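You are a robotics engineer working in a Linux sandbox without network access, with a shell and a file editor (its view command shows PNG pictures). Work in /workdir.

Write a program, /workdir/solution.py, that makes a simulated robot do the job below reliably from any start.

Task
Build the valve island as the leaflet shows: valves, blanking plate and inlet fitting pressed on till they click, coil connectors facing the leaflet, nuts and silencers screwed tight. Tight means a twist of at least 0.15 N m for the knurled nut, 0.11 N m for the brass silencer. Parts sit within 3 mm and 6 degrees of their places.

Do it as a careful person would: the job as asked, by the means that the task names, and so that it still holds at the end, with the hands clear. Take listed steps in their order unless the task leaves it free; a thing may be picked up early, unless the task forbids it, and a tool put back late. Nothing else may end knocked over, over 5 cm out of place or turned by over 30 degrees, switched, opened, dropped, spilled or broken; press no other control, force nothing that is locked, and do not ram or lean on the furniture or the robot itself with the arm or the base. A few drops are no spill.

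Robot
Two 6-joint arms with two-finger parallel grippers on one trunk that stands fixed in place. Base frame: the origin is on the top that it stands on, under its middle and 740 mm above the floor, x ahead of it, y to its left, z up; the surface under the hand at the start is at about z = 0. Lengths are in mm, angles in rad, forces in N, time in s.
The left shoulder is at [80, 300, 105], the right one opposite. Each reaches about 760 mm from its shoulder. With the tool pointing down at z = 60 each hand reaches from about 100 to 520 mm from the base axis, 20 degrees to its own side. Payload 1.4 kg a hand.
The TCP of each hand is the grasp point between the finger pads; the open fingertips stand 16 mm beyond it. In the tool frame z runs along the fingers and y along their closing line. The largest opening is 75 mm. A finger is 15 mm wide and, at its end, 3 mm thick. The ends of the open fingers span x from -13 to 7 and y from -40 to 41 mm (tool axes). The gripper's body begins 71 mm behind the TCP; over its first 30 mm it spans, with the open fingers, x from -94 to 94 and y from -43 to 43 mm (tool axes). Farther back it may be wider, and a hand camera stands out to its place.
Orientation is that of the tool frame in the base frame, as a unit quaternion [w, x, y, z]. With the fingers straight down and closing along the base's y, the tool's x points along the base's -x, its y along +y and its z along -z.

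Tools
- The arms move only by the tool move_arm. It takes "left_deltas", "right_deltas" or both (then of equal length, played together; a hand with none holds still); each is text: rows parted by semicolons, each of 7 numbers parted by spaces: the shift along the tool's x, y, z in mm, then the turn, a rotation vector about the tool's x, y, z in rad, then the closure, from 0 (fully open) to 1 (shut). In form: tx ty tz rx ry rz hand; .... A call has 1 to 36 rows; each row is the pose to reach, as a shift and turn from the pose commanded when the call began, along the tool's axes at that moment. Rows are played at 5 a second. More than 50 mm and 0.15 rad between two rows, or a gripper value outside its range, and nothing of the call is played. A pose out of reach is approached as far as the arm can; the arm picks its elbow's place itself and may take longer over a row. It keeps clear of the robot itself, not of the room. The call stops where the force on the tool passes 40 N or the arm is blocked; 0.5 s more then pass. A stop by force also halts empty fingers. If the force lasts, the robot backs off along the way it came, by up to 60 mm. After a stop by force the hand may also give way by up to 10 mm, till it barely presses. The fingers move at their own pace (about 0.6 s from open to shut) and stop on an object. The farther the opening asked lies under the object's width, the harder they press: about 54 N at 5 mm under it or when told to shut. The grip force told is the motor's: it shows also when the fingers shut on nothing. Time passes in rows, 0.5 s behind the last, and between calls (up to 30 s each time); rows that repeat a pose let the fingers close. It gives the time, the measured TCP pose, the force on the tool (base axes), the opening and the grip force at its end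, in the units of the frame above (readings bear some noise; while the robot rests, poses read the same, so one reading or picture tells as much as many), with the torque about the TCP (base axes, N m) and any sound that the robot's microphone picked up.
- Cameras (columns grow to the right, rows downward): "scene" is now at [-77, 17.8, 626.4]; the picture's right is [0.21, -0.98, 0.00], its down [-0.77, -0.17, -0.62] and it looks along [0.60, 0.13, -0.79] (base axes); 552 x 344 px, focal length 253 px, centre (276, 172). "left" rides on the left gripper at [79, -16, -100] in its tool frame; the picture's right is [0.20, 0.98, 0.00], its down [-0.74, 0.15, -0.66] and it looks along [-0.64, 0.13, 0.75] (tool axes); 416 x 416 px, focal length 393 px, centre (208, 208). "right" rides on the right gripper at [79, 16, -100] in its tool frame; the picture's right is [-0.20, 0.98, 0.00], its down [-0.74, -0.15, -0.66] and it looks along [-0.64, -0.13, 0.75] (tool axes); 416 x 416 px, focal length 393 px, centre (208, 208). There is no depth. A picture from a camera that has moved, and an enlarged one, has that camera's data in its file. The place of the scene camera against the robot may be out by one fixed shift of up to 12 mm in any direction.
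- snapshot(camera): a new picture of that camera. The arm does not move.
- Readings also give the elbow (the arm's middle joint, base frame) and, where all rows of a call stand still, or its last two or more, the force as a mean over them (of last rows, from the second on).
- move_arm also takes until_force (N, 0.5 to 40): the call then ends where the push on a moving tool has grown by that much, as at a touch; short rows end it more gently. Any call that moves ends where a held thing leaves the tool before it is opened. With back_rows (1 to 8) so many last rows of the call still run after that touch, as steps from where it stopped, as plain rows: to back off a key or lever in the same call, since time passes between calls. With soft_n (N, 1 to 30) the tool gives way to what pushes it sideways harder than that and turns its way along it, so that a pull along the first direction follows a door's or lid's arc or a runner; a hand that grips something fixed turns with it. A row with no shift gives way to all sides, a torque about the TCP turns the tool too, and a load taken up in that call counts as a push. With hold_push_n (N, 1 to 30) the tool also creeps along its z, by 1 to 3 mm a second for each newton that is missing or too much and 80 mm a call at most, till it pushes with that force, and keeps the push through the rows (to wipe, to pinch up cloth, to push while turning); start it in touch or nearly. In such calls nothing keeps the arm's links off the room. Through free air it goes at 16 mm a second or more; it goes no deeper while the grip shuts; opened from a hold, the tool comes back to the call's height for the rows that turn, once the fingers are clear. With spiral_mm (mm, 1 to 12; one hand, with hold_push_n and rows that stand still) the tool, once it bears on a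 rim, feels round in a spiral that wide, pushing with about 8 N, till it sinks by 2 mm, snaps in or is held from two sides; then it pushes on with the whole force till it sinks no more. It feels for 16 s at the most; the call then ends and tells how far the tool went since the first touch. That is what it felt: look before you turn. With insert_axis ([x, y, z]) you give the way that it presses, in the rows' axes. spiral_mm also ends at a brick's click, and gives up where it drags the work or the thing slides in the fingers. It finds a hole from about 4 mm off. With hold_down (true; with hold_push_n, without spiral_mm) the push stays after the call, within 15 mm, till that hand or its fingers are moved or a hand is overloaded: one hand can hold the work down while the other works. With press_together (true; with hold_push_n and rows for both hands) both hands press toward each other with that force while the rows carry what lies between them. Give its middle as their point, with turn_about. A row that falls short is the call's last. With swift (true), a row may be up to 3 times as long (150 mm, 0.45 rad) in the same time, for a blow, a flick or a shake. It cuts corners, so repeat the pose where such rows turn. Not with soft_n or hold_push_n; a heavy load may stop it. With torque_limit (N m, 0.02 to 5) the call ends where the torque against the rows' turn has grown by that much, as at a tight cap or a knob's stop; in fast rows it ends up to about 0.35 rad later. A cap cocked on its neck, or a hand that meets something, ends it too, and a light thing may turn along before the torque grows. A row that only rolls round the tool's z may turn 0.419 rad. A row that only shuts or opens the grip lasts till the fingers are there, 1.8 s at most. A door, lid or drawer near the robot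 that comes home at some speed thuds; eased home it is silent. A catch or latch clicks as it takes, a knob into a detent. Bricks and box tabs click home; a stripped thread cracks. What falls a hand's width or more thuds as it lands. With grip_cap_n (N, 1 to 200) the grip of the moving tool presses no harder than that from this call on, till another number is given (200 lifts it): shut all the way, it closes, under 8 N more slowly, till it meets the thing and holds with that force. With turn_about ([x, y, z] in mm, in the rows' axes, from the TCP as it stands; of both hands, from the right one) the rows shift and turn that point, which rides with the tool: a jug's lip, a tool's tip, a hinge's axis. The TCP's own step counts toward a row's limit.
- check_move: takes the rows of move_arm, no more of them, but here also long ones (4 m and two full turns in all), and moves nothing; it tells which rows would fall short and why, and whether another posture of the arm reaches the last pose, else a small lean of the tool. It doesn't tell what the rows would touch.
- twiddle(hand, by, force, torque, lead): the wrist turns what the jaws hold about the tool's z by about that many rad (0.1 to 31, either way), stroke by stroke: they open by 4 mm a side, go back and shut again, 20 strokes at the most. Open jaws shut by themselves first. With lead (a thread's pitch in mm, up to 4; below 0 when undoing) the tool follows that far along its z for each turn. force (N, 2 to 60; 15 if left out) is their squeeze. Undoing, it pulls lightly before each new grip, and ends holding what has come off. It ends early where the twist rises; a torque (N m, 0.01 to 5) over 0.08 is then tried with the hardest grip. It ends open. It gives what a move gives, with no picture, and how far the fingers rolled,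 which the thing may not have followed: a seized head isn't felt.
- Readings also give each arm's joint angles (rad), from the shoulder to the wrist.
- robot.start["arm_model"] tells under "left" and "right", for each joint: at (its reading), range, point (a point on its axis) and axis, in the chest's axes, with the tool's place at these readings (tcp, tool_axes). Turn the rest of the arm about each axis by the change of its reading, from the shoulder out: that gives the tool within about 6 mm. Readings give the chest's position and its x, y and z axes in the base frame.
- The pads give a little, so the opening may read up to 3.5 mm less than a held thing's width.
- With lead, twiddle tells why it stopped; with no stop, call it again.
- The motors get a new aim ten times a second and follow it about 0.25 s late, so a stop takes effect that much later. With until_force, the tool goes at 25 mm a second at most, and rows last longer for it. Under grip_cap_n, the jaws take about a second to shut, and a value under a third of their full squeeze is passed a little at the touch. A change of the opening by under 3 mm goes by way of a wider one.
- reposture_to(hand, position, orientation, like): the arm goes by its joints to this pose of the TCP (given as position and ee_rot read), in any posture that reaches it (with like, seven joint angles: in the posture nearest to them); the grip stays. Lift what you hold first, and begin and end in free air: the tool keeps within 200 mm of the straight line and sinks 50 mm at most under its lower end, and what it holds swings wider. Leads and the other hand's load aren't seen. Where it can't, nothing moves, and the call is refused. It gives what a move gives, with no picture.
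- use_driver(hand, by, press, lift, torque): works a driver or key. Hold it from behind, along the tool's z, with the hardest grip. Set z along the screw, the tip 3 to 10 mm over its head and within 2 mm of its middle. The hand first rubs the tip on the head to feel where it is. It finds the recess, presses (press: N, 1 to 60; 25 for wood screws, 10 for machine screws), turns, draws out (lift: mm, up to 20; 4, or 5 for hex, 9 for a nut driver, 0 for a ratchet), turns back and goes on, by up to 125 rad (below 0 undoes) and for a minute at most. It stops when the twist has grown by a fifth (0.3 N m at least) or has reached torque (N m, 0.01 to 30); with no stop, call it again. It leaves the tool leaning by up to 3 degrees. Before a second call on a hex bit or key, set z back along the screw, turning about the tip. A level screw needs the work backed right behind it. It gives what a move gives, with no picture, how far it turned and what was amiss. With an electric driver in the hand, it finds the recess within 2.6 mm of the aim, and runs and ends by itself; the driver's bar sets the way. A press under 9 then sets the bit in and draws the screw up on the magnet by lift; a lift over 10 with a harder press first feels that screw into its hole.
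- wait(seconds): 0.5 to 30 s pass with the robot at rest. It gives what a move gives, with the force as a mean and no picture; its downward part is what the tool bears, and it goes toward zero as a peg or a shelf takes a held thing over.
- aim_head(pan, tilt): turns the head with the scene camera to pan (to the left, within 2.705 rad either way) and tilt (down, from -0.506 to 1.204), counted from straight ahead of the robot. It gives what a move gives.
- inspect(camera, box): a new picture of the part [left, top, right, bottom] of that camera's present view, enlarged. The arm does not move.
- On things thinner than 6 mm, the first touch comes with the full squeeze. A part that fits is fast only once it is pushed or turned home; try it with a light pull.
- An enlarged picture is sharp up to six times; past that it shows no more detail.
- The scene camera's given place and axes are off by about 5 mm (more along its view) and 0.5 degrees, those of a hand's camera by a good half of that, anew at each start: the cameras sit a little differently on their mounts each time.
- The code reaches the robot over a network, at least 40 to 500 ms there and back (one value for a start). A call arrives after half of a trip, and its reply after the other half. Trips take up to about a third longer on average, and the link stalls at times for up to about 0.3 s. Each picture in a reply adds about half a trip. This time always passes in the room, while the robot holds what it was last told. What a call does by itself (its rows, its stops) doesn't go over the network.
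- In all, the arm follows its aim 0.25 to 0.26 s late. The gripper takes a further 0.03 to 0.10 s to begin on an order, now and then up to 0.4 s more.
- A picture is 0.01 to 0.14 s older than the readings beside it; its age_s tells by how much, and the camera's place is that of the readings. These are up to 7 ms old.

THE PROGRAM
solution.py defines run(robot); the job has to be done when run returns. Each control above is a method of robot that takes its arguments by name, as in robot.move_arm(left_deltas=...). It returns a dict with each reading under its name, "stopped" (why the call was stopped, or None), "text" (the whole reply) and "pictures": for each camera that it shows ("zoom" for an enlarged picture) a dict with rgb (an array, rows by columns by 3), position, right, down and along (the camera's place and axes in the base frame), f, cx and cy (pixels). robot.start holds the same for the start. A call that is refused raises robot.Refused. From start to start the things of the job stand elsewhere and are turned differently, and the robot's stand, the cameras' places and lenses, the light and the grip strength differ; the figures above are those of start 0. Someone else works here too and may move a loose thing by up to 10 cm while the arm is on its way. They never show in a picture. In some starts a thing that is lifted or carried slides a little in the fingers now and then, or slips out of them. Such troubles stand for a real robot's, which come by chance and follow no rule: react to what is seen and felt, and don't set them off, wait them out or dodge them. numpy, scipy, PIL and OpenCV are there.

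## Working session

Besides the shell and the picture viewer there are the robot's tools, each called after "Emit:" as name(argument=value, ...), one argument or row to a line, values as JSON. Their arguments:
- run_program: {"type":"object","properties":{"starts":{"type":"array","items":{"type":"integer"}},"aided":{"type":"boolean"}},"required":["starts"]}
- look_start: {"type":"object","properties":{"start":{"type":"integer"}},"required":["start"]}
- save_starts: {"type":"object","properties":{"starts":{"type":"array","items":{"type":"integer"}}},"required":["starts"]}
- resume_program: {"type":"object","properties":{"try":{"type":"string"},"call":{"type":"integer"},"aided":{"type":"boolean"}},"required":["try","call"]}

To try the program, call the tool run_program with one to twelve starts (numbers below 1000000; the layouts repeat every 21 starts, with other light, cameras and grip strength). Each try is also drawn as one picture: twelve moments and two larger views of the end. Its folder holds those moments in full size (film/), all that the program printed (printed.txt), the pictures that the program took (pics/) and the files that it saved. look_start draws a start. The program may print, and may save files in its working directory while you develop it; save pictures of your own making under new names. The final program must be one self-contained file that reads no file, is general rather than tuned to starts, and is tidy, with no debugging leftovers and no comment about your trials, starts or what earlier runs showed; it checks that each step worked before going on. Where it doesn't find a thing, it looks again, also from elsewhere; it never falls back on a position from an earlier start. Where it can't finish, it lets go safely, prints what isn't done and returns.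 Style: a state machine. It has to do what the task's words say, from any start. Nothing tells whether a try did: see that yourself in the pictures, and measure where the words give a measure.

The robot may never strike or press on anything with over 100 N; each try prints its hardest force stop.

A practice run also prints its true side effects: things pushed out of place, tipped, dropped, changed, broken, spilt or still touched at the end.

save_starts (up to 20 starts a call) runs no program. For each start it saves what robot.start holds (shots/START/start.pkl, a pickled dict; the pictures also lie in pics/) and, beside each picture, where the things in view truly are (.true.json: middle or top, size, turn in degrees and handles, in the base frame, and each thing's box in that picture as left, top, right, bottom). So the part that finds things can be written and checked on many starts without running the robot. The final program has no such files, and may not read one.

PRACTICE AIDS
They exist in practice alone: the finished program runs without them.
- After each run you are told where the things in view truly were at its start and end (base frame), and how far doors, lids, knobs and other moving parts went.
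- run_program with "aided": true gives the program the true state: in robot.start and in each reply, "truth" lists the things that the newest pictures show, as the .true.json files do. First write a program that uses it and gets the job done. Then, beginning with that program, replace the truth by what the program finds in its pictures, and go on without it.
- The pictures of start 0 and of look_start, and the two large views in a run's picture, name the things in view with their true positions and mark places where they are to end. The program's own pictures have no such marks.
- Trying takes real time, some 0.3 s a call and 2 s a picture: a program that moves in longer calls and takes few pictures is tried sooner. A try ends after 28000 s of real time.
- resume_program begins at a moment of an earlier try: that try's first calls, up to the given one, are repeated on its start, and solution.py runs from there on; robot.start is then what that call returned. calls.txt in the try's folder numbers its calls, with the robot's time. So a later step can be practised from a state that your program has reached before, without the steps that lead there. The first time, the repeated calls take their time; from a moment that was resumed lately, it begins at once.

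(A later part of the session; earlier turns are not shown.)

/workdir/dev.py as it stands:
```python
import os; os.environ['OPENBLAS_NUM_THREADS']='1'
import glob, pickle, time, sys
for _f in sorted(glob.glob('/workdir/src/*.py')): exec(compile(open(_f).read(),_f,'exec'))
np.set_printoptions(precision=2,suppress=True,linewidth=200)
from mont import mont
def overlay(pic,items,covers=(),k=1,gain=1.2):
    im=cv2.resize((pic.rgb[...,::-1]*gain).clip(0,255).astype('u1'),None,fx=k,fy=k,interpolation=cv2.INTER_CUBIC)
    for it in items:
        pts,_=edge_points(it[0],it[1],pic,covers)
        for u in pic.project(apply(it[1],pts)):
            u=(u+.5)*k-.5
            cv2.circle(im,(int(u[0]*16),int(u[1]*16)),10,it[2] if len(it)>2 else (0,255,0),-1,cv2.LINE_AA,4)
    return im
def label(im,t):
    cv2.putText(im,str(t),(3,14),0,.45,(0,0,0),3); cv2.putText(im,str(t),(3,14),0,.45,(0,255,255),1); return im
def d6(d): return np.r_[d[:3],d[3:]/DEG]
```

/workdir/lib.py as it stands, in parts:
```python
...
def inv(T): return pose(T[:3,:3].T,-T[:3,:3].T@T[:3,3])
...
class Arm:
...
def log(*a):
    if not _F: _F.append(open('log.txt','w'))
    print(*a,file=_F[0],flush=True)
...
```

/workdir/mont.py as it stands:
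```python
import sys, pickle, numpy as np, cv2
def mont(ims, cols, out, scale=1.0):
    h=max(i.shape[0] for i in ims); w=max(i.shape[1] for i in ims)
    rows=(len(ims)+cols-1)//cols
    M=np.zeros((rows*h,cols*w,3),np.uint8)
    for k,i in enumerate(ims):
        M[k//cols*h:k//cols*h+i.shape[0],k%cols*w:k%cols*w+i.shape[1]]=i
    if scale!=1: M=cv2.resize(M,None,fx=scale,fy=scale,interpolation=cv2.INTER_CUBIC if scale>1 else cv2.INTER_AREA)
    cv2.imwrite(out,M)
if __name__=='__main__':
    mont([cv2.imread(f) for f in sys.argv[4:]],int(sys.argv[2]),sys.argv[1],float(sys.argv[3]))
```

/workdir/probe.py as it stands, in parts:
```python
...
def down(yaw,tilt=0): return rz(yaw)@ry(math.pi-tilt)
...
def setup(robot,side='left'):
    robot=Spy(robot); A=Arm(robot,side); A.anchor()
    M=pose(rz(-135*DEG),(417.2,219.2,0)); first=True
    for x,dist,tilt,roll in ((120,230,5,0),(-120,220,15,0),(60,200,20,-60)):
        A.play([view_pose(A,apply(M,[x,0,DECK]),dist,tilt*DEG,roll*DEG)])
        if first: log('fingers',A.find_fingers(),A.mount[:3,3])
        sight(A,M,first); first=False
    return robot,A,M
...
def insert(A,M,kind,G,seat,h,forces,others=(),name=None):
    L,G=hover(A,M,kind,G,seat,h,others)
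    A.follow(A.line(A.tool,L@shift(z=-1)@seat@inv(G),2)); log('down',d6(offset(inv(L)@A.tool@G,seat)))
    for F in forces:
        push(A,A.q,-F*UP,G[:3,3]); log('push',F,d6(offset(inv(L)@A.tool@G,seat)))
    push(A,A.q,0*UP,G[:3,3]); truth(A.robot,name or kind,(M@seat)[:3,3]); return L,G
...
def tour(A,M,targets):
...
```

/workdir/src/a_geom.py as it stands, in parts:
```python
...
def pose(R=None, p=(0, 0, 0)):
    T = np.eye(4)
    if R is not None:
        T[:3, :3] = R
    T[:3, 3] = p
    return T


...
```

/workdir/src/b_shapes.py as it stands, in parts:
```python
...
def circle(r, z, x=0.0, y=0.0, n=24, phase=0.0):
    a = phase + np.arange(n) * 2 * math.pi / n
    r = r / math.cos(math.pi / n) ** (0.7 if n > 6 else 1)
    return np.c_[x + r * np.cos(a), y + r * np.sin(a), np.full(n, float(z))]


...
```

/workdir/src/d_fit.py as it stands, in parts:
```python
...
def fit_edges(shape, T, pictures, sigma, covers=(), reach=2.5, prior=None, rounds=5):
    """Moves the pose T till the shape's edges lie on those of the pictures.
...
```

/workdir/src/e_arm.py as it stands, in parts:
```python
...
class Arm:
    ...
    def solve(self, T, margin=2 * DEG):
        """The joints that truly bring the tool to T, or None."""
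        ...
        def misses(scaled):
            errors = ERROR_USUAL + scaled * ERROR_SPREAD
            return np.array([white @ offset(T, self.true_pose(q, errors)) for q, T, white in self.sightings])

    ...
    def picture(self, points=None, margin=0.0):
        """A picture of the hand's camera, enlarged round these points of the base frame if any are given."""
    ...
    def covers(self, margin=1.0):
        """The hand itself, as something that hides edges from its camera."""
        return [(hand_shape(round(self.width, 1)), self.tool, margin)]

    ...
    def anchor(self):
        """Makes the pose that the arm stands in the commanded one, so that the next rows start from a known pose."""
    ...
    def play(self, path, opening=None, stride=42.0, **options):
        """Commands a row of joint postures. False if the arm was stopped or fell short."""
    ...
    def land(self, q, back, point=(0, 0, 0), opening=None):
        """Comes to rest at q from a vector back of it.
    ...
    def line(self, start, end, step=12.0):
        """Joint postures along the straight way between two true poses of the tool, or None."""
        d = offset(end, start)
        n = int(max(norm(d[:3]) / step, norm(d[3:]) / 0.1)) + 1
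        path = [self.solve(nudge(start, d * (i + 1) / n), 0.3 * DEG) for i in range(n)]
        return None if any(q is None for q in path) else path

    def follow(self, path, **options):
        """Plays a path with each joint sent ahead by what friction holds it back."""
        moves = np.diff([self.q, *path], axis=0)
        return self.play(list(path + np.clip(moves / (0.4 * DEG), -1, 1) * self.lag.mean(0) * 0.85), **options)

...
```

```bash
cd /workdir; d=$(ls -d runs/*|tail -1); grep -v "^   #.*[0-9] $" $d/log.txt | grep -v "^landed" | cut -c1-130 | sed 's/  */ /g'
```

```text
fingers True [ 76.587 -16.805 -98.027]
sight 0.43 0.97 [-3.891 -6.811 3.321 -0.945 -2.238 -0.728]
 err [-0.433 -0.424 -0.224 -5.648 -0.225 0.313] [-24.501 -1.653 0.425] [ 0.016 -0.104 -0.004 -0.009 -0. -0.001]
sight 0.53 0.97 [ 1.066 3.885 0.561 0.409 -0.5 -0.574]
 err [-0.272 0.204 -0.453 -6.545 0.062 0.711] [-28.998 2.135 4.398] [ 0.453 0.035 -0.003 -0.116 -0.028 -0.107]
sight 0.51 0.91 [ 1.741 0.664 -0.032 -0.112 -0.141 0.538]
 err [-0.287 0.175 -0.939 -6.069 -0.024 0.505] [-28.577 2.283 2.042] [ 0.415 0.037 -0.003 -0.097 -0.065 -0.241]
look red 0.51 0.69 [0.974 2.176 1.713 0.218 0.641 1.016]
at grasp [-1.823 -0.274 -1.719 -0.004 0.426 0.268]
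in hand 0.62 [-0.053 -1.177 0.183 -0.102 -0.324 0.063] abs [ 1.717 -0.37 21.979 -0.199 19.425 0.256] sd [0.095 0.074 0.083 0.1
in hand 0.63 [ 0.165 0.199 0.74 -0.015 0.506 -0.214] abs [ 1.882 -0.171 22.72 -0.177 19.932 0.042] sd [0.155 0.121 0.118 0.1
hover 0.62 man [ 0.408 1.247 0.779 -0.01 -0.621 -0.087] err [ 2.699 -2.1 13.715 -1.477 -0.515 0.058]
in hand 0.66 [-0.057 0.06 0.215 -0.037 0.085 -0.063] abs [ 1.825 -0.112 22.935 -0.202 20.017 -0.026] sd [0.148 0.119 0.105 0.1
hover 0.96 man [ 2.369 -0.327 0.88 -0.113 -0.018 0.358] err [ 2.082 -3.979 8.094 -0.316 0.165 -0.375]
in hand 0.65 [-0.009 0.134 0.165 -0.173 0.096 -0.072] abs [ 1.816 0.023 23.099 -0.36 20.113 -0.127] sd [0.144 0.12 0.11 0.1
hover 0.97 man [ 2.16 -0.5 1.245 -0.067 0.008 0.392] err [ 1.247 -0.614 8.304 -0.458 -0.345 0.068]
in hand 0.69 [-0.033 -0.042 -0.115 0.11 -0.117 0.039] abs [ 1.783 -0.02 22.984 -0.258 19.996 -0.07 ] sd [0.147 0.123 0.111 0.1
hover 0.98 man [ 1.809 -0.283 1.031 -0.046 0.037 0.385] err [-0.524 -1.427 11.118 0.023 0.07 -0.043]
down [ 1.492 -3.076 7.319 -0.228 -0.244 -0.032]
push 3 [ 1.327 -3.389 7.391 -0.292 -0.242 0.021]
push 6 [ 1.352 -3.606 7.249 -0.392 -0.223 0.031]
push 10 [ 0.69 -4.13 7.102 -0.485 -0.225 0.095]
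TRUTH [463.0, 269.0, 80.0] -135.0 0 [47.0, 113.0] vs [465.99 267.99 40. ]
look coil 0.43 0.86 [ 4.159 -2.665 -2.576 -0.264 0.788 1.051]
at grasp [-1.698 0.616 -1.105 0.353 0.616 -0.257]
in hand 0.86 [ 0.622 -0.033 -0.87 -0.444 -0.13 -0.261] abs [ 0.026 0.525 21.666 -0.38 19.334 -0.524] sd [0.086 0.067 0.056 0.1
in hand 0.87 [ 0.024 -0.106 0.005 0.172 0.085 0.11 ] abs [ 0.05 0.419 21.671 -0.229 19.42 -0.385] sd [0.134 0.105 0.09 0.1
hover 0.98 man [ 1.998 -0.749 0.945 0.008 0.155 0.125] err [ 0.04 -1.364 49.283 0.376 0.41 -0.396]
in hand 0.92 [-0.004 -0.022 -0.016 0.019 -0.02 0.064] abs [ 0.046 0.397 21.655 -0.221 19.399 -0.319] sd [0.136 0.104 0.089 0.1
hover 0.92 man [ 1.636 -0.873 0.902 0.008 0.141 0.143] err [-0.974 0.335 45.006 0.465 0.279 -0.08 ]
in hand 0.89 [ 0.008 0.002 0.006 -0.006 0.029 0.009] abs [ 0.054 0.399 21.661 -0.229 19.428 -0.311] sd [0.129 0.101 0.09 0.1
hover 0.94 man [ 1.45 -0.735 0.897 -0.036 0.14 0.188] err [ 0.205 0.471 43.886 0.056 0.269 -0.022]
in hand 0.89 [-0.003 0.036 0.003 -0.052 0.006 -0.072] abs [ 0.05 0.435 21.663 -0.268 19.433 -0.392] sd [0.128 0.101 0.09 0.1
hover 0.95 man [ 1.69 -0.784 1.233 -0.086 0.138 0.29 ] err [ 1.825 -0.029 41.853 -0.099 -0.032 -0.102]
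down [-3.69 -0.466 11.798 0.576 1.495 0.35 ]
push 3 [-4.313 -0.076 12.033 0.543 1.696 0.445]
push 6 [-4.377 -0.482 11.81 0.491 1.669 0.421]
TRUTH [486.0, 255.0, 96.0] -135.0 2 [81.0, 111.0] vs [484.375 249.606 68. ]
TRUTH [498.0, 277.0, 55.0] -130.0 74 [40.0, 71.0] vs [484.375 249.606 68. ]
look nut 0.48 0.95 [ 0.323 -3.061 1.421 -0.278 0.046 -0.269]
at grasp [-0.177 -0.19 -0.808 0.075 0.296 0.279]
in hand 0.91 [-1.049 -0.918 1.386 0.011 -1.223 -0.439] abs [ 3.266 0.043 19.338 0.001 18.672 -0.355] sd [0.187 0.166 0.143 0.1
in hand 0.88 [-0.066 0.011 0.183 0.104 0.102 0.173] abs [ 3.201 0.055 19.52 0.076 18.775 -0.166] sd [0.288 0.217 0.215 0.2
hover 0.40 man [ 0.581 -0.582 0.632 0.022 -0.017 -0.036] err [-1.52 -1.248 22.72 0.354 0.131 -0.055]
in hand 0.88 [-0.431 0.081 0.397 -0.037 -0.441 0.186] abs [ 2.769 0.136 19.918 0.009 18.334 0.013] sd [0.262 0.21 0.206 0.3
hover 0.31 man [-0.084 0.084 -0.091 -0.004 0.003 0.007] err [-0.545 1.001 15.499 0.554 0.565 -0.149]
in hand 0.90 [ 0.484 -0.103 -0.579 0.113 0.228 0.109] abs [ 3.253 0.033 19.339 0.104 18.562 0.139] sd [0.277 0.222 0.22 0.3
hover 0.25 man [ 0.174 -0.174 0.184 0.003 -0. -0.003] err [-0.657 0.251 14.218 -0.246 0.009 -0.217]
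in hand 0.84 [ 0.508 -0.167 -0.553 0.195 0.349 -0.31 ] abs [ 3.761 -0.134 18.785 0.348 18.91 -0.137] sd [0.282 0.211 0.213 0.3
hover 0.32 man [-0.242 0.206 -0.276 -0.003 0.003 0.003] err [-0.205 -1.138 16.137 -0.122 -0.267 0.085]
down [-0.529 -0.92 -2.002 -0.167 -0.43 0.155]
push 3 [-0.293 -2.042 -5.313 -0.458 -0.667 0.238]
TRUTH [478.0, 255.0, 97.0] -173.0 1 [89.0, 105.0] vs [480.133 253.848 96. ]
KEEP at 77
stroke 0 20 Mz 0.01 F [-3.4 0.3 -1.5] w 21.8 pos [-0.231 -0.853 11.148]
TRUTH [479.0, 166.0, 8.0] -68.0 0 [0.0, 16.0] vs [479.893 254.063 95.719]
stroke 1 20 Mz 0.0 F [-3.8 -0.3 -1.4] w 0.0 pos [-0.347 -0.208 9.488]
TRUTH [479.0, 166.0, 8.0] -68.0 0 [0.0, 16.0] vs [479.893 254.063 95.719]
stroke 2 20 Mz 0.01 F [-3.3 -0.1 -1.2] w 0.0 pos [-0.438 -0.411 9.584]
TRUTH [479.0, 166.0, 8.0] -68.0 0 [0.0, 16.0] vs [479.893 254.063 95.719]
stroke 3 20 Mz 0.02 F [-3.4 0.1 -1.9] w 0.0 pos [-0.727 -0.651 9.199]
TRUTH [479.0, 166.0, 8.0] -68.0 0 [0.0, 16.0] vs [479.893 254.063 95.719]
stroke 4 20 Mz 0.03 F [-3.5 0. -0.9] w 0.0 pos [-0.506 -0.668 8.59 ]
TRUTH [479.0, 166.0, 8.0] -68.0 0 [0.0, 16.0] vs [479.893 254.063 95.719]
stroke 5 20 Mz 0.01 F [-3.7 -0.5 -1.3] w 0.0 pos [-1.6 0.495 8.401]
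TRUTH [479.0, 166.0, 8.0] -68.0 0 [0.0, 16.0] vs [479.893 254.063 95.719]
stroke 6 20 Mz 0.03 F [-3.5 -0.4 -1.2] w 0.0 pos [-0.064 -0.735 7.562]
TRUTH [479.0, 166.0, 8.0] -68.0 0 [0.0, 16.0] vs [479.893 254.063 95.719]
stroke 7 20 Mz 0.01 F [-2.6 -0.4 -1. ] w 0.0 pos [-0.205 -0.752 7.608]
TRUTH [479.0, 166.0, 8.0] -68.0 0 [0.0, 16.0] vs [479.893 254.063 95.719]
stroke 8 20 Mz 0.03 F [-4.1 -0.4 -1.2] w 0.0 pos [-1.155 -0.696 6.87 ]
TRUTH [479.0, 166.0, 8.0] -68.0 0 [0.0, 16.0] vs [479.893 254.063 95.719]
stroke 9 20 Mz 0.04 F [-3.2 -1. -0.7] w 0.0 pos [ 0.332 -0.413 6.729]
TRUTH [479.0, 166.0, 8.0] -68.0 0 [0.0, 16.0] vs [479.893 254.063 95.719]
stroke 10 20 Mz 0.0 F [-2.6 -1.3 -1. ] w 0.0 pos [-1.192 0.006 7.334]
TRUTH [479.0, 166.0, 8.0] -68.0 0 [0.0, 16.0] vs [479.893 254.063 95.719]
stroke 11 20 Mz -0.02 F [-3.5 -0.9 -1.2] w 0.0 pos [ 0.288 -0.969 6.062]
TRUTH [479.0, 166.0, 8.0] -68.0 0 [0.0, 16.0] vs [479.893 254.063 95.719]
stroke 12 20 Mz -0.01 F [-2.4 -0.6 -1.3] w 0.0 pos [-0.321 -0.118 6.099]
TRUTH [479.0, 166.0, 8.0] -68.0 0 [0.0, 16.0] vs [479.893 254.063 95.719]
stroke 13 20 Mz 0.03 F [-3.8 0.5 -0.5] w 0.0 pos [-0.025 -0.079 7.44 ]
TRUTH [479.0, 166.0, 8.0] -68.0 0 [0.0, 16.0] vs [479.893 254.063 95.719]
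stroke 14 20 Mz 0.01 F [-3.5 -0.4 -0.8] w 0.0 pos [-0.872 -0.355 5.974]
TRUTH [479.0, 166.0, 8.0] -68.0 0 [0.0, 16.0] vs [479.893 254.063 95.719]
stroke 15 20 Mz 0.06 F [-4.1 0. -2.2] w 0.0 pos [-0.708 -0.683 6.724]
TRUTH [479.0, 166.0, 8.0] -68.0 0 [0.0, 16.0] vs [479.893 254.063 95.719]
stroke 16 20 Mz 0.04 F [-2.3 -0.5 -0.4] w 0.0 pos [-0.33 0.217 6.234]
TRUTH [479.0, 166.0, 8.0] -68.0 0 [0.0, 16.0] vs [479.893 254.063 95.719]
stroke 17 20 Mz 0.0 F [-3.2 -0.7 -1.9] w 0.0 pos [-0.775 -0.475 6.611]
TRUTH [479.0, 166.0, 8.0] -68.0 0 [0.0, 16.0] vs [479.893 254.063 95.719]
stroke 18 20 Mz 0.0 F [-4.5 0.5 -0.4] w 0.0 pos [-0.793 -0.193 7.318]
TRUTH [479.0, 166.0, 8.0] -68.0 0 [0.0, 16.0] vs [479.893 254.063 95.719]
stroke 19 20 Mz 0.0 F [-3.9 0.1 -1. ] w 0.0 pos [-0.306 -0.287 7.268]
TRUTH [479.0, 166.0, 8.0] -68.0 0 [0.0, 16.0] vs [479.893 254.063 95.719]
stroke 20 20 Mz 0.03 F [-3.5 -0.6 -1.4] w 0.0 pos [-1.148 -0.827 6.854]
TRUTH [479.0, 166.0, 8.0] -68.0 0 [0.0, 16.0] vs [479.893 254.063 95.719]
stroke 21 20 Mz 0.03 F [-4.5 -1.5 -1.4] w 0.0 pos [-0.148 -0.034 6.079]
TRUTH [479.0, 166.0, 8.0] -68.0 0 [0.0, 16.0] vs [479.893 254.063 95.719]
stroke 22 20 Mz 0.0 F [-4.1 -0.4 -1.8] w 0.0 pos [-0.092 0.086 6.483]
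TRUTH [479.0, 166.0, 8.0] -68.0 0 [0.0, 16.0] vs [479.893 254.063 95.719]
stroke 23 20 Mz 0.03 F [-3. -0.8 -1.4] w 0.0 pos [-1.01 -0.377 6.158]
TRUTH [479.0, 166.0, 8.0] -68.0 0 [0.0, 16.0] vs [479.893 254.063 95.719]
stroke 24 20 Mz 0.04 F [-3.2 0.4 -1.3] w 0.0 pos [-1.767 -0.378 6.728]
TRUTH [479.0, 166.0, 8.0] -68.0 0 [0.0, 16.0] vs [479.893 254.063 95.719]
TRUTH [498.0, 277.0, 55.0] -130.0 74 [40.0, 71.0] vs [484.375 249.606 68. ]
look fitting 0.51 0.79 [ 0.595 1.174 3.168 0.188 -0.324 0.821]
at grasp [-0.461 -0.57 -1.215 -0.004 0.034 -0.128]
in hand 0.74 [-0.169 -0.334 0.871 0.531 -0.688 0.923] abs [ 5.246 -0.307 33.828 0.455 9.36 0.882] sd [0.124 0.073 0.148 0.1
in hand 0.73 [ 0.212 -0.055 -0.265 -0.346 -0.122 -0.722] abs [ 5.459 -0.362 33.563 0.168 9.237 0.134] sd [0.198 0.097 0.235 0.1
hover 0.99 man [-0.225 0.672 -0.358 0.061 0.167 0.917] err [ 0.252 -3.608 22.107 -0.251 0.251 0.064]
in hand 0.61 [ 0.063 0.012 -0.13 -0.189 -0.057 0.177] abs [ 5.521 -0.35 33.433 -0.035 9.181 0.296] sd [0.197 0.102 0.229 0.1
hover 1.00 man [-0.519 -0.367 0.298 0.289 0.104 0.671] err [-0.429 0.116 18.339 0.147 -0.095 -0.22 ]
down [ 0.258 -0.545 3.741 0.589 -0.084 -0.287]
push 3 [ 0.155 -0.657 3.655 0.589 -0.144 -0.228]
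 #219 move_arm {} t 442.8 F [-0.8, -0.2, 4.7] M [0.06, -0.28, -0.01] w 16.8 49.9 heard: snap
push 6 [ 0.381 -1.092 2.338 0.495 -0.186 -0.235]
push 9 [ 0.068 -1.364 2.321 0.406 -0.17 -0.194]
push 12 [ 0.093 -1.485 2.384 0.36 -0.058 -0.144]
push 16 [ 0.334 -1.645 2.37 0.248 -0.036 -0.089]
push 20 [ 0.169 -1.883 2.383 0.183 -0.016 -0.157]
 #224 move_arm {} t 451.8 F [-0.5, 0.0, -0.5] M [0.03, -0.01, 0.0] w 16.8 50.1 heard: pop
TRUTH [334.0, 136.0, 46.0] 65.0 0 [26.0, 66.0] vs [333.761 135.761 25. ]
look silencer 0.40 0.81 [-0.717 -4.42 2.734 -0.415 -0.079 1.376]
at grasp [ 0.253 -1.198 1.507 -0.138 -0.175 0.175]
in hand 0.75 [-0.888 -1.425 0.437 0.182 -1.266 0.606] abs [-2.471 -0.137 34.647 -0.124 -1.239 0.669] sd [0.09 0.109 0.23 0.1
in hand 0.82 [-0.918 0.323 2.616 0.202 2.476 -0.166] abs [-3.39 0.186 37.263 0.09 1.236 0.503] sd [0.183 0.104 0.367 0.1
hover 0.94 man [-1.943 1.103 -0.377 0.18 0.31 0.777] err [-2.65 1.556 10.745 -1.643 -0.908 -0.618]
in hand 0.81 [-0.075 -0.026 0.276 0.108 0.19 0.069] abs [-3.464 0.161 37.539 0.199 1.426 0.574] sd [0.179 0.105 0.322 0.1
hover 0.92 man [-1.386 1.047 -0.073 0.241 0.147 0.758] err [ 0.406 -0.356 7.157 -0.3 -0.302 -0.08 ]
in hand 0.82 [ 0.027 0.036 0.021 -0.097 0.082 -0.046] abs [-3.438 0.197 37.56 0.103 1.508 0.527] sd [0.181 0.11 0.326 0.2
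hover 0.91 man [-1.198 0.769 -0.004 0.266 0.121 0.791] err [ 0.352 -0.014 6.281 -0.337 -0.136 0.071]
down [-0.302 0.674 -1.089 0.131 0.142 0.016]
push 3 [-0.318 0.677 -0.953 0.072 0.221 -0.009]
TRUTH [301.0, 103.0, 57.0] 125.0 0 [36.0, 79.0] vs [300.527 102.527 36. ]
stroke 0 30 Mz 0.03 F [ 0.3 -1.2 1.1] w 15.7 pos [-0.423 -0.608 14.226]
TRUTH [301.0, 103.0, 57.0] 14.0 0 [35.0, 78.0] vs [301.028 101.53 35.696]
stroke 1 30 Mz 0.0 F [ 1.5 -0.7 0.8] w 15.7 pos [ 0.851 0.869 12.292]
TRUTH [301.0, 103.0, 56.0] -173.0 0 [34.0, 77.0] vs [301.028 101.53 35.696]
stroke 2 30 Mz 0.03 F [-0.4 -0.2 -0.7] w 15.7 pos [ 0.859 0.796 12.363]
TRUTH [301.0, 103.0, 55.0] -2.0 0 [34.0, 77.0] vs [301.028 101.53 35.696]
stroke 3 30 Mz 0.03 F [ 0.6 -1.5 0.8] w 15.7 pos [ 0.731 1.009 11.165]
TRUTH [301.0, 103.0, 54.0] 170.0 0 [33.0, 76.0] vs [301.028 101.53 35.696]
stroke 4 30 Mz 0.03 F [ 1. -1.2 0.1] w 15.7 pos [ 0.327 0.205 10.82 ]
TRUTH [301.0, 103.0, 54.0] -17.0 0 [32.0, 75.0] vs [301.028 101.53 35.696]
stroke 5 30 Mz 0.05 F [ 0.8 -1.8 -1.2] w 15.7 pos [0.31 0.401 9.725]
TRUTH [301.0, 103.0, 53.0] 155.0 0 [31.0, 74.0] vs [301.028 101.53 35.696]
stroke 6 30 Mz 0.18 F [ 0.3 -1.7 1.8] w 15.7 pos [-1.507 -2.503 11.475]
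TRUTH [301.0, 103.0, 53.0] 125.0 0 [31.0, 74.0] vs [301.028 101.53 35.696]
```

```bash
cd /workdir
cat > solution.py <<'EOF'
import sys; sys.path.insert(0,'/workdir')
from probe import *
def run(robot):
    r0=robot; robot,A,M=setup(robot); A.robot=r0
    q0=A.solve(M@pose(down(90*DEG,15*DEG),(-23,0,85))); A.land(q0,[0,0,20]); q0=A.q.copy()
    rng=np.random.default_rng(0); m=np.array([.6,0,0,1,0,0]); L=M
    for name,prof in (('P1',[-2.5,-2.5,-1,-.5,0,0]),('step',[-2.5,-2.5,0,0]),('P3',[-2,-2,-1,-.5,0]),('P4',[-3,-3,-2,-1.5,-1,-.5,0,0]),('P5',[-3.5,-3.5,-2,-1,0]),('slow',[-2.5,-2.5,-1.2,-1,-.8,-.6,-.4,-.2,0,0]),('back',[-3,-3,-2,-1.5,-1,-.5,0,-.5])):
        E=[];C=[]
        for k in range(7):
            q=np.where(m!=0,q0+rng.uniform(-.3,.3,6)*DEG,A.q)
            A.play([q+m*v*DEG for v in prof]); E.append(A.q-q)
            if name in('P1','P4'):
                L=fit_edges(MANIFOLD,L,[A.picture()],[3,3,3,.01,.01,.01],A.covers(2),reach=4).T; C.append((inv(L)@A.tool)[:3,3]-(inv(M)@A.tool)[:3,3])
        E=np.array(E)[1:]
        log('R',name,'mean',E.mean(0)/DEG,'sd',E.std(0)/DEG,'cam sd',np.std(C[1:],0) if C else '')
    for a in (.6,.8,1,1.2,1.4,1.7):
        E=[]
        for s in (1,1,-1,-1):
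            q=A.q.copy(); A.play([q+m*a*s*DEG,q]); E.append(s*(A.q-q)/DEG)
        log('R pulse',a,np.array(E)[:,0],np.array(E)[:,3])
    for k in range(3):
        A.land(q0,[0,0,20]); q=A.q.copy(); A.play([q]); a=A.q-q; q=A.q.copy(); e=np.eye(6)[1]*DEG
        A.play([q+e*v for v in (.6,1,1.4,1.8,2.2)]); log('R centre',a/DEG,'J2',(A.q-q)/DEG)
    log('R lag',A.lag.ravel()/DEG)
EOF
```

```text
(no output)
```

Emit:
run_program(
  starts=[12,33,54],
  aided=true,
)

```text
start 12: the program ran to its end; ended at 144 s after 106 calls; force stops 0; side effects: none; picture: runs/021_start12/film.png
truly, at the start (base frame, mm): solenoid coil middle [189.0, 86.0, 14.0], turned -86.0 degrees; solenoid coil middle [243.0, 239.0, 14.0], turned 96.0 degrees; solenoid coil middle [351.0, 70.0, 14.0], turned -71.0 degrees; solenoid coil middle [365.0, -156.0, 14.0], turned 155.0 degrees; blue valve middle [379.0, 493.0, 33.0], turned 15.0 degrees; knurled nut middle [120.0, -30.0, 8.0], turned -1.0 degrees; red valve middle [332.0, 321.0, 33.0], turned -131.0 degrees; knurled nut middle [479.0, 166.0, 8.0], turned -68.0 degrees; green valve middle [651.0, 332.0, 33.0], turned -19.0 degrees; knurled nut middle [155.0, -70.0, 8.0], turned 25.0 degrees; yellow valve middle [780.0, 536.0, 33.0], turned 60.0 degrees; knurled nut middle [252.0, 28.0, 8.0], turned -178.0 degrees; brass silencer middle [699.0, 397.0, 22.0], turned -70.0 degrees; brass silencer middle [303.0, -30.0, 22.0], turned -172.0 degrees; blue inlet fitting middle [472.0, 387.0, 20.0], turned 91.0 degrees; blanking plate middle [538.0, 460.0, 8.0], turned 92.0 degrees
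truly, at the end (base frame, mm): solenoid coil middle [189.0, 86.0, 14.0], turned -86.0 degrees; solenoid coil middle [243.0, 239.0, 14.0], turned 96.0 degrees; solenoid coil middle [351.0, 70.0, 14.0], turned -71.0 degrees; solenoid coil middle [365.0, -156.0, 14.0], turned 155.0 degrees; knurled nut middle [120.0, -30.0, 8.0], turned -1.0 degrees; red valve middle [332.0, 321.0, 33.0], turned -131.0 degrees; knurled nut middle [479.0, 166.0, 8.0], turned -68.0 degrees; green valve middle [651.0, 332.0, 33.0], turned -19.0 degrees; knurled nut middle [155.0, -70.0, 8.0], turned 25.0 degrees; knurled nut middle [252.0, 28.0, 8.0], turned -178.0 degrees; brass silencer middle [699.0, 397.0, 22.0], turned -70.0 degrees; brass silencer middle [303.0, -30.0, 22.0], turned -172.0 degrees; blanking plate middle [538.0, 460.0, 8.0], turned 92.0 degrees; leaflet middle [703.0, 36.0, 133.0], turned -131.0 degrees

start 33: the program ran to its end; ended at 172 s after 106 calls; force stops 0; side effects: none; picture: runs/021_start33/film.png
truly, at the start (base frame, mm): solenoid coil middle [189.0, 86.0, 14.0], turned -86.0 degrees; solenoid coil middle [243.0, 239.0, 14.0], turned 96.0 degrees; solenoid coil middle [351.0, 70.0, 14.0], turned -71.0 degrees; solenoid coil middle [365.0, -156.0, 14.0], turned 155.0 degrees; blue valve middle [379.0, 493.0, 33.0], turned 15.0 degrees; knurled nut middle [120.0, -30.0, 8.0], turned -1.0 degrees; red valve middle [332.0, 321.0, 33.0], turned -131.0 degrees; knurled nut middle [479.0, 166.0, 8.0], turned -68.0 degrees; green valve middle [651.0, 332.0, 33.0], turned -19.0 degrees; knurled nut middle [155.0, -70.0, 8.0], turned 25.0 degrees; yellow valve middle [780.0, 536.0, 33.0], turned 60.0 degrees; knurled nut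 middle [252.0, 28.0, 8.0], turned -178.0 degrees; brass silencer middle [699.0, 397.0, 22.0], turned -70.0 degrees; brass silencer middle [303.0, -30.0, 22.0], turned -172.0 degrees; blue inlet fitting middle [472.0, 387.0, 20.0], turned 91.0 degrees; blanking plate middle [538.0, 460.0, 8.0], turned 92.0 degrees
truly, at the end (base frame, mm): solenoid coil middle [189.0, 86.0, 14.0], turned -86.0 degrees; solenoid coil middle [243.0, 239.0, 14.0], turned 96.0 degrees; solenoid coil middle [351.0, 70.0, 14.0], turned -71.0 degrees; solenoid coil middle [365.0, -156.0, 14.0], turned 155.0 degrees; knurled nut middle [120.0, -30.0, 8.0], turned -1.0 degrees; red valve middle [332.0, 321.0, 33.0], turned -131.0 degrees; knurled nut middle [479.0, 166.0, 8.0], turned -68.0 degrees; knurled nut middle [155.0, -70.0, 8.0], turned 25.0 degrees; knurled nut middle [252.0, 28.0, 8.0], turned -178.0 degrees; brass silencer middle [699.0, 397.0, 22.0], turned -70.0 degrees; brass silencer middle [303.0, -30.0, 22.0], turned -172.0 degrees; blanking plate middle [538.0, 460.0, 8.0], turned 92.0 degrees; leaflet middle [703.0, 36.0, 133.0], turned -131.0 degrees

start 54: the program ran to its end; ended at 155 s after 106 calls; force stops 0; side effects: none; picture: runs/021_start54/film.png
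truly, at the start (base frame, mm): solenoid coil middle [189.0, 86.0, 14.0], turned -86.0 degrees; solenoid coil middle [243.0, 239.0, 14.0], turned 96.0 degrees; solenoid coil middle [351.0, 70.0, 14.0], turned -71.0 degrees; solenoid coil middle [365.0, -156.0, 14.0], turned 155.0 degrees; blue valve middle [379.0, 493.0, 33.0], turned 15.0 degrees; knurled nut middle [120.0, -30.0, 8.0], turned -1.0 degrees; red valve middle [332.0, 321.0, 33.0], turned -131.0 degrees; knurled nut middle [479.0, 166.0, 8.0], turned -68.0 degrees; green valve middle [651.0, 332.0, 33.0], turned -19.0 degrees; knurled nut middle [155.0, -70.0, 8.0], turned 25.0 degrees; yellow valve middle [780.0, 536.0, 33.0], turned 60.0 degrees; knurled nut middle [252.0, 28.0, 8.0], turned -178.0 degrees; brass silencer middle [699.0, 397.0, 22.0], turned -70.0 degrees; brass silencer middle [303.0, -30.0, 22.0], turned -172.0 degrees; blue inlet fitting middle [472.0, 387.0, 20.0], turned 91.0 degrees; blanking plate middle [538.0, 460.0, 8.0], turned 92.0 degrees
truly, at the end (base frame, mm): solenoid coil middle [189.0, 86.0, 14.0], turned -86.0 degrees; solenoid coil middle [243.0, 239.0, 14.0], turned 96.0 degrees; solenoid coil middle [351.0, 70.0, 14.0], turned -71.0 degrees; solenoid coil middle [365.0, -156.0, 14.0], turned 155.0 degrees; knurled nut middle [120.0, -30.0, 8.0], turned -1.0 degrees; red valve middle [332.0, 321.0, 33.0], turned -131.0 degrees; knurled nut middle [479.0, 166.0, 8.0], turned -68.0 degrees; green valve middle [651.0, 332.0, 33.0], turned -19.0 degrees; knurled nut middle [155.0, -70.0, 8.0], turned 25.0 degrees; knurled nut middle [252.0, 28.0, 8.0], turned -178.0 degrees; brass silencer middle [699.0, 397.0, 22.0], turned -70.0 degrees; brass silencer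 middle [303.0, -30.0, 22.0], turned -172.0 degrees; blanking plate middle [538.0, 460.0, 8.0], turned 92.0 degrees; leaflet middle [703.0, 36.0, 133.0], turned -131.0 degrees
```

```bash
cd /workdir; for d in $(ls -d runs/*|tail -3); do echo $d; grep "^R" $d/log.txt | sed 's/  */ /g; s/0\./\./g'; done
```

```text
runs/021_start12
R P1 mean [-.386 -.008 .025 -.846 .005 .003] sd [.118 .044 .05 .207 .034 .008] cam sd [.138 .106 .163]
R step mean [-.406 .004 -.009 -.863 -.006 -.005] sd [.125 .022 .021 .198 .024 .031] cam sd 
R P3 mean [-.216 .005 .006 -.807 .002 -.004] sd [.05 .036 .028 .086 .011 .015] cam sd 
R P4 mean [-.344 -.001 . -.625 .014 -.003] sd [.092 .027 .065 .258 .038 .018] cam sd [.076 .126 .162]
R P5 mean [-.35 .002 -.003 -.702 -.014 -.002] sd [.076 .038 .059 .123 .036 .022] cam sd 
R slow mean [-.328 .005 .003 -.61 .014 .002] sd [.056 .027 .043 .191 .051 .031] cam sd 
R back mean [-.513 .005 -.007 -.786 -.015 .002] sd [.064 .024 .038 .093 .044 .021] cam sd 
R pulse .6 [-.029 -.004 .068 -.015] [ .001 .019 -.002 .007]
R pulse .8 [ .018 -.038 .022 -. ] [ .183 .026 .038 -. ]
R pulse 1 [ .031 .002 .086 -.001] [ .108 .045 .001 -.001]
R pulse 1.2 [ .036 .045 -.007 .009] [.064 .003 .1 .078]
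R pulse 1.4 [.018 .009 .124 .087] [.089 .116 .036 .185]
R pulse 1.7 [.192 .179 .059 .007] [.454 .241 .209 .335]
R centre [-.026 -.043 .118 -.083 -. -.088] J2 [ .062 1.507 -.232 .219 -.011 .001]
R centre [ .119 -.023 .071 -.001 .103 -.049] J2 [ .037 1.147 -.193 .149 -.003 -.008]
R centre [-.007 -.106 .202 -.134 .023 -.083] J2 [ .06 1.17 -.197 .217 -.021 -.006]
R lag [.368 .95 .958 .6 .605 .65 .35 .839 .98 .558 .72 .615]
runs/021_start33
R P1 mean [-.204 .002 .002 -.545 .001 -.003] sd [.077 .041 .076 .093 .032 .024] cam sd [.123 .081 .095]
R step mean [-.327 -.003 -.002 -.771 .001 -.004] sd [.128 .044 .067 .281 .022 .017] cam sd 
R P3 mean [-.306 .013 -.03 -.461 -.004 . ] sd [.038 .054 .068 .236 .013 .05 ] cam sd 
R P4 mean [-.32 .004 .005 -.744 . -.002] sd [.059 .041 .063 .119 .02 .012] cam sd [.082 .135 .161]
R P5 mean [-.286 .011 -.023 -.732 -.001 -.001] sd [.074 .029 .052 .184 .022 .046] cam sd 
R slow mean [-.38 -.008 .002 -.474 -.006 -.012] sd [.072 .032 .076 .311 .016 .069] cam sd 
R back mean [-.401 -. .003 -.858 -.005 .001] sd [.092 .055 .084 .14 .025 .011] cam sd 
R pulse .6 [-.002 -. -. . ] [-.054 -.008 -.008 .003]
R pulse .8 [ .032 -.024 -.015 -. ] [ .01 . .021 -. ]
R pulse 1 [ .011 -.002 -.001 .029] [.002 .012 .094 .131]
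R pulse 1.2 [ .113 .095 .013 -.013] [.042 .174 .188 .002]
R pulse 1.4 [.108 .101 .114 .12 ] [.319 .305 .326 .351]
R pulse 1.7 [.017 .071 .255 .098] [.342 .198 .476 .216]
R centre [ .013 -.05 .081 -.108 .064 -.001] J2 [ .024 .897 .026 .057 -.039 -.015]
R centre [ .043 -.087 .183 -.08 .036 -.064] J2 [ .006 1.007 -.186 .173 -.031 .017]
R centre [ .053 -.131 .263 -.172 .091 -.013] J2 [ .035 1.286 -.277 .259 .011 -.006]
R lag [.316 .95 1.456 .6 .571 .65 .35 1.153 .98 .849 .72 .669]
runs/021_start54
R P1 mean [-.254 -.001 .011 -.695 -.003 . ] sd [.04 .022 .031 .072 .014 .02 ] cam sd [.13 .136 .093]
R step mean [-.369 -.009 .015 -.646 -.011 -.001] sd [.093 .027 .064 .17 .036 .072] cam sd 
R P3 mean [-.282 .004 -.011 -.669 .003 .001] sd [.052 .021 .04 .144 .01 .087] cam sd 
R P4 mean [-.347 -.001 -.003 -.623 -.007 -.001] sd [.117 .034 .06 .232 .032 .049] cam sd [.162 .186 .052]
R P5 mean [-.319 -. .014 -.855 -.005 .003] sd [.033 .028 .062 .183 .008 .014] cam sd 
R slow mean [-.312 .007 -.007 -.664 -.003 -.001] sd [.049 .028 .06 .133 .022 .058] cam sd 
R back mean [-.496 -.005 -.001 -.83 .005 -.003] sd [.063 .033 .045 .103 .04 .05 ] cam sd 
R pulse .6 [-.069 .011 .011 .05 ] [.033 .002 .002 .033]
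R pulse .8 [-.005 .004 . -.004] [ .081 .098 -.005 .005]
R pulse 1 [ .011 -.009 .067 .022] [ .073 .036 -.047 .041]
R pulse 1.2 [.004 .006 .028 .009] [ .084 .025 .023 -.031]
R pulse 1.4 [-.018 .023 .162 .154] [.383 .298 .205 .179]
R pulse 1.7 [-.039 -.019 .185 .138] [.4 .314 .358 .267]
R centre [ .039 -.038 .081 -.082 .086 -.035] J2 [ .038 1.216 -.19 .189 .009 -.089]
R centre [ .091 -.121 .218 -.133 .129 .064] J2 [ .007 1.107 -.303 .256 .005 -.092]
R centre [ .05 -.035 .11 -.078 .129 -.027] J2 [ .106 1.073 -.169 .193 -.005 -.031]
R lag [.257 .95 .937 .6 .51 .65 .35 .915 .98 .56 .72 .653]
```

```bash
cd /workdir; cat > solution.py <<'EOF'
import sys; sys.path.insert(0,'/workdir')
from probe import *
def run(robot):
    A=Arm(robot,'left'); A.anchor(); rng=np.random.default_rng(0); out=[]
    lag=np.array([.33,.95,1,.62,.62,.65])*DEG
    for r,t in ((330,5),(480,25)):
        q0=A.solve(pose(down(1.2,t*DEG),A.foot+[r*math.cos(1.2),r*math.sin(1.2),85])); A.follow([q0]); A.play([A.q])
        for k in range(60):
            d=rng.uniform(0,1,6)**2*1.0*DEG*np.sign(q0-A.q+rng.normal(size=6)*DEG); a=rng.uniform(.6,1.8,6)*lag*np.sign(d)+2*d
            q=A.q.copy(); A.play([q+a,q+d]); out.append((d,a,A.q-q))
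    pickle.dump(out,open('p.pkl','wb'))
EOF
cat > t9.py <<'EOF'
from dev import *
import matplotlib
EOF
```

```text
(no output)
```

Emit:
run_program(
  starts=[12,33],
  aided=true,
)

```text
start 12: the program ran to its end; ended at 123 s after 125 calls; force stops 0; side effects: none; picture: runs/022_start12/film.png
truly, at the start (base frame, mm): solenoid coil middle [189.0, 86.0, 14.0], turned -86.0 degrees; solenoid coil middle [243.0, 239.0, 14.0], turned 96.0 degrees; solenoid coil middle [351.0, 70.0, 14.0], turned -71.0 degrees; solenoid coil middle [365.0, -156.0, 14.0], turned 155.0 degrees; blue valve middle [379.0, 493.0, 33.0], turned 15.0 degrees; knurled nut middle [120.0, -30.0, 8.0], turned -1.0 degrees; red valve middle [332.0, 321.0, 33.0], turned -131.0 degrees; knurled nut middle [479.0, 166.0, 8.0], turned -68.0 degrees; green valve middle [651.0, 332.0, 33.0], turned -19.0 degrees; knurled nut middle [155.0, -70.0, 8.0], turned 25.0 degrees; yellow valve middle [780.0, 536.0, 33.0], turned 60.0 degrees; knurled nut middle [252.0, 28.0, 8.0], turned -178.0 degrees; brass silencer middle [699.0, 397.0, 22.0], turned -70.0 degrees; brass silencer middle [303.0, -30.0, 22.0], turned -172.0 degrees; blue inlet fitting middle [472.0, 387.0, 20.0], turned 91.0 degrees; blanking plate middle [538.0, 460.0, 8.0], turned 92.0 degrees
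truly, at the end (base frame, mm): solenoid coil middle [189.0, 86.0, 14.0], turned -86.0 degrees; solenoid coil middle [243.0, 239.0, 14.0], turned 96.0 degrees; solenoid coil middle [351.0, 70.0, 14.0], turned -71.0 degrees; solenoid coil middle [365.0, -156.0, 14.0], turned 155.0 degrees; blue valve middle [379.0, 493.0, 33.0], turned 15.0 degrees; knurled nut middle [120.0, -30.0, 8.0], turned -1.0 degrees; red valve middle [332.0, 321.0, 33.0], turned -131.0 degrees; knurled nut middle [479.0, 166.0, 8.0], turned -68.0 degrees; green valve middle [651.0, 332.0, 33.0], turned -19.0 degrees; knurled nut middle [155.0, -70.0, 8.0], turned 25.0 degrees; yellow valve middle [780.0, 536.0, 33.0], turned 60.0 degrees; knurled nut middle [252.0, 28.0, 8.0], turned -178.0 degrees; brass silencer middle [699.0, 397.0, 22.0], turned -70.0 degrees; brass silencer middle [303.0, -30.0, 22.0], turned -172.0 degrees; blue inlet fitting middle [472.0, 387.0, 20.0], turned 91.0 degrees; blanking plate middle [538.0, 460.0, 8.0], turned 92.0 degrees

start 33: the program ran to its end; ended at 154 s after 125 calls; force stops 0; side effects: none; picture: runs/022_start33/film.png
truly, at the start (base frame, mm): solenoid coil middle [189.0, 86.0, 14.0], turned -86.0 degrees; solenoid coil middle [243.0, 239.0, 14.0], turned 96.0 degrees; solenoid coil middle [351.0, 70.0, 14.0], turned -71.0 degrees; solenoid coil middle [365.0, -156.0, 14.0], turned 155.0 degrees; blue valve middle [379.0, 493.0, 33.0], turned 15.0 degrees; knurled nut middle [120.0, -30.0, 8.0], turned -1.0 degrees; red valve middle [332.0, 321.0, 33.0], turned -131.0 degrees; knurled nut middle [479.0, 166.0, 8.0], turned -68.0 degrees; green valve middle [651.0, 332.0, 33.0], turned -19.0 degrees; knurled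 nut middle [155.0, -70.0, 8.0], turned 25.0 degrees; yellow valve middle [780.0, 536.0, 33.0], turned 60.0 degrees; knurled nut middle [252.0, 28.0, 8.0], turned -178.0 degrees; brass silencer middle [699.0, 397.0, 22.0], turned -70.0 degrees; brass silencer middle [303.0, -30.0, 22.0], turned -172.0 degrees; blue inlet fitting middle [472.0, 387.0, 20.0], turned 91.0 degrees; blanking plate middle [538.0, 460.0, 8.0], turned 92.0 degrees
truly, at the end (base frame, mm): solenoid coil middle [189.0, 86.0, 14.0], turned -86.0 degrees; solenoid coil middle [243.0, 239.0, 14.0], turned 96.0 degrees; solenoid coil middle [351.0, 70.0, 14.0], turned -71.0 degrees; solenoid coil middle [365.0, -156.0, 14.0], turned 155.0 degrees; blue valve middle [379.0, 493.0, 33.0], turned 15.0 degrees; knurled nut middle [120.0, -30.0, 8.0], turned -1.0 degrees; red valve middle [332.0, 321.0, 33.0], turned -131.0 degrees; knurled nut middle [479.0, 166.0, 8.0], turned -68.0 degrees; green valve middle [651.0, 332.0, 33.0], turned -19.0 degrees; knurled nut middle [155.0, -70.0, 8.0], turned 25.0 degrees; yellow valve middle [780.0, 536.0, 33.0], turned 60.0 degrees; knurled nut middle [252.0, 28.0, 8.0], turned -178.0 degrees; brass silencer middle [699.0, 397.0, 22.0], turned -70.0 degrees; brass silencer middle [303.0, -30.0, 22.0], turned -172.0 degrees; blue inlet fitting middle [472.0, 387.0, 20.0], turned 91.0 degrees; blanking plate middle [538.0, 460.0, 8.0], turned 92.0 degrees
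```

```bash
cd /workdir; cat > t9.py <<'EOF'
from dev import *
X=np.concatenate([np.array(pickle.load(open(f,'rb'))) for f in glob.glob('runs/022*/p.pkl')])/DEG
ims=[]
for j in range(6):
    d,a,m=X[:,0,j],X[:,1,j],X[:,2,j]; s=np.sign(d); rev=np.r_[0,s[1:]!=s[:-1]]; d,a,m=d*s,a*s,m*s
    k=m>.08; B=np.c_[np.ones(k.sum()),a[k],d[k],rev[k]]; c=np.linalg.lstsq(B,m[k],rcond=None)[0]; print(j,c,np.std(B@c-m[k]))
    im=np.full((260,400,3),255,'u1')
    for g in range(5): cv2.line(im,(g*100,0),(g*100,260),(200,200,200)); cv2.line(im,(0,230-g*100),(400,230-g*100),(200,200,200))
    for x,y,r in zip(a,m,rev): cv2.circle(im,(int(x*100),int(230-y*200)),2,(0,0,255) if r else (255,0,0),-1)
    ims.append(label(im,j))
mont(ims,3,'tmp/a.png')
EOF
python3 t9.py
```

```text
0 [-0.17  0.3   0.64  0.03] 0.11245858070860298
1 [-0.51  0.42  0.06  0.01] 0.28395213191134133
2 [-0.39  0.41  0.35  0.04] 0.2987701449256846
3 [-0.2   0.34  0.25  0.02] 0.15313441489464352
4 [-0.22  0.27  0.39 -0.  ] 0.09331437357839253
5 [-0.33  0.41  0.13 -0.02] 0.10575589043027998
```

View /workdir/tmp/a.png

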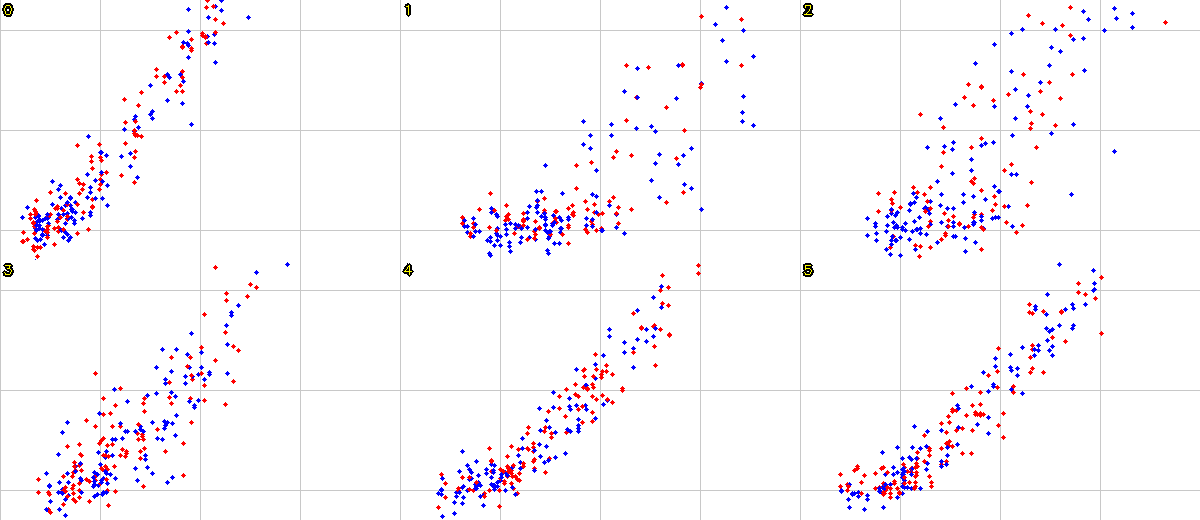

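```bash
cd /workdir
python3 mont.py tmp/a.png 4 .85 $(for i in $(seq 0 19); do echo shots/$i/pics/000_scene.png; done)
```

```text
(no output)
```

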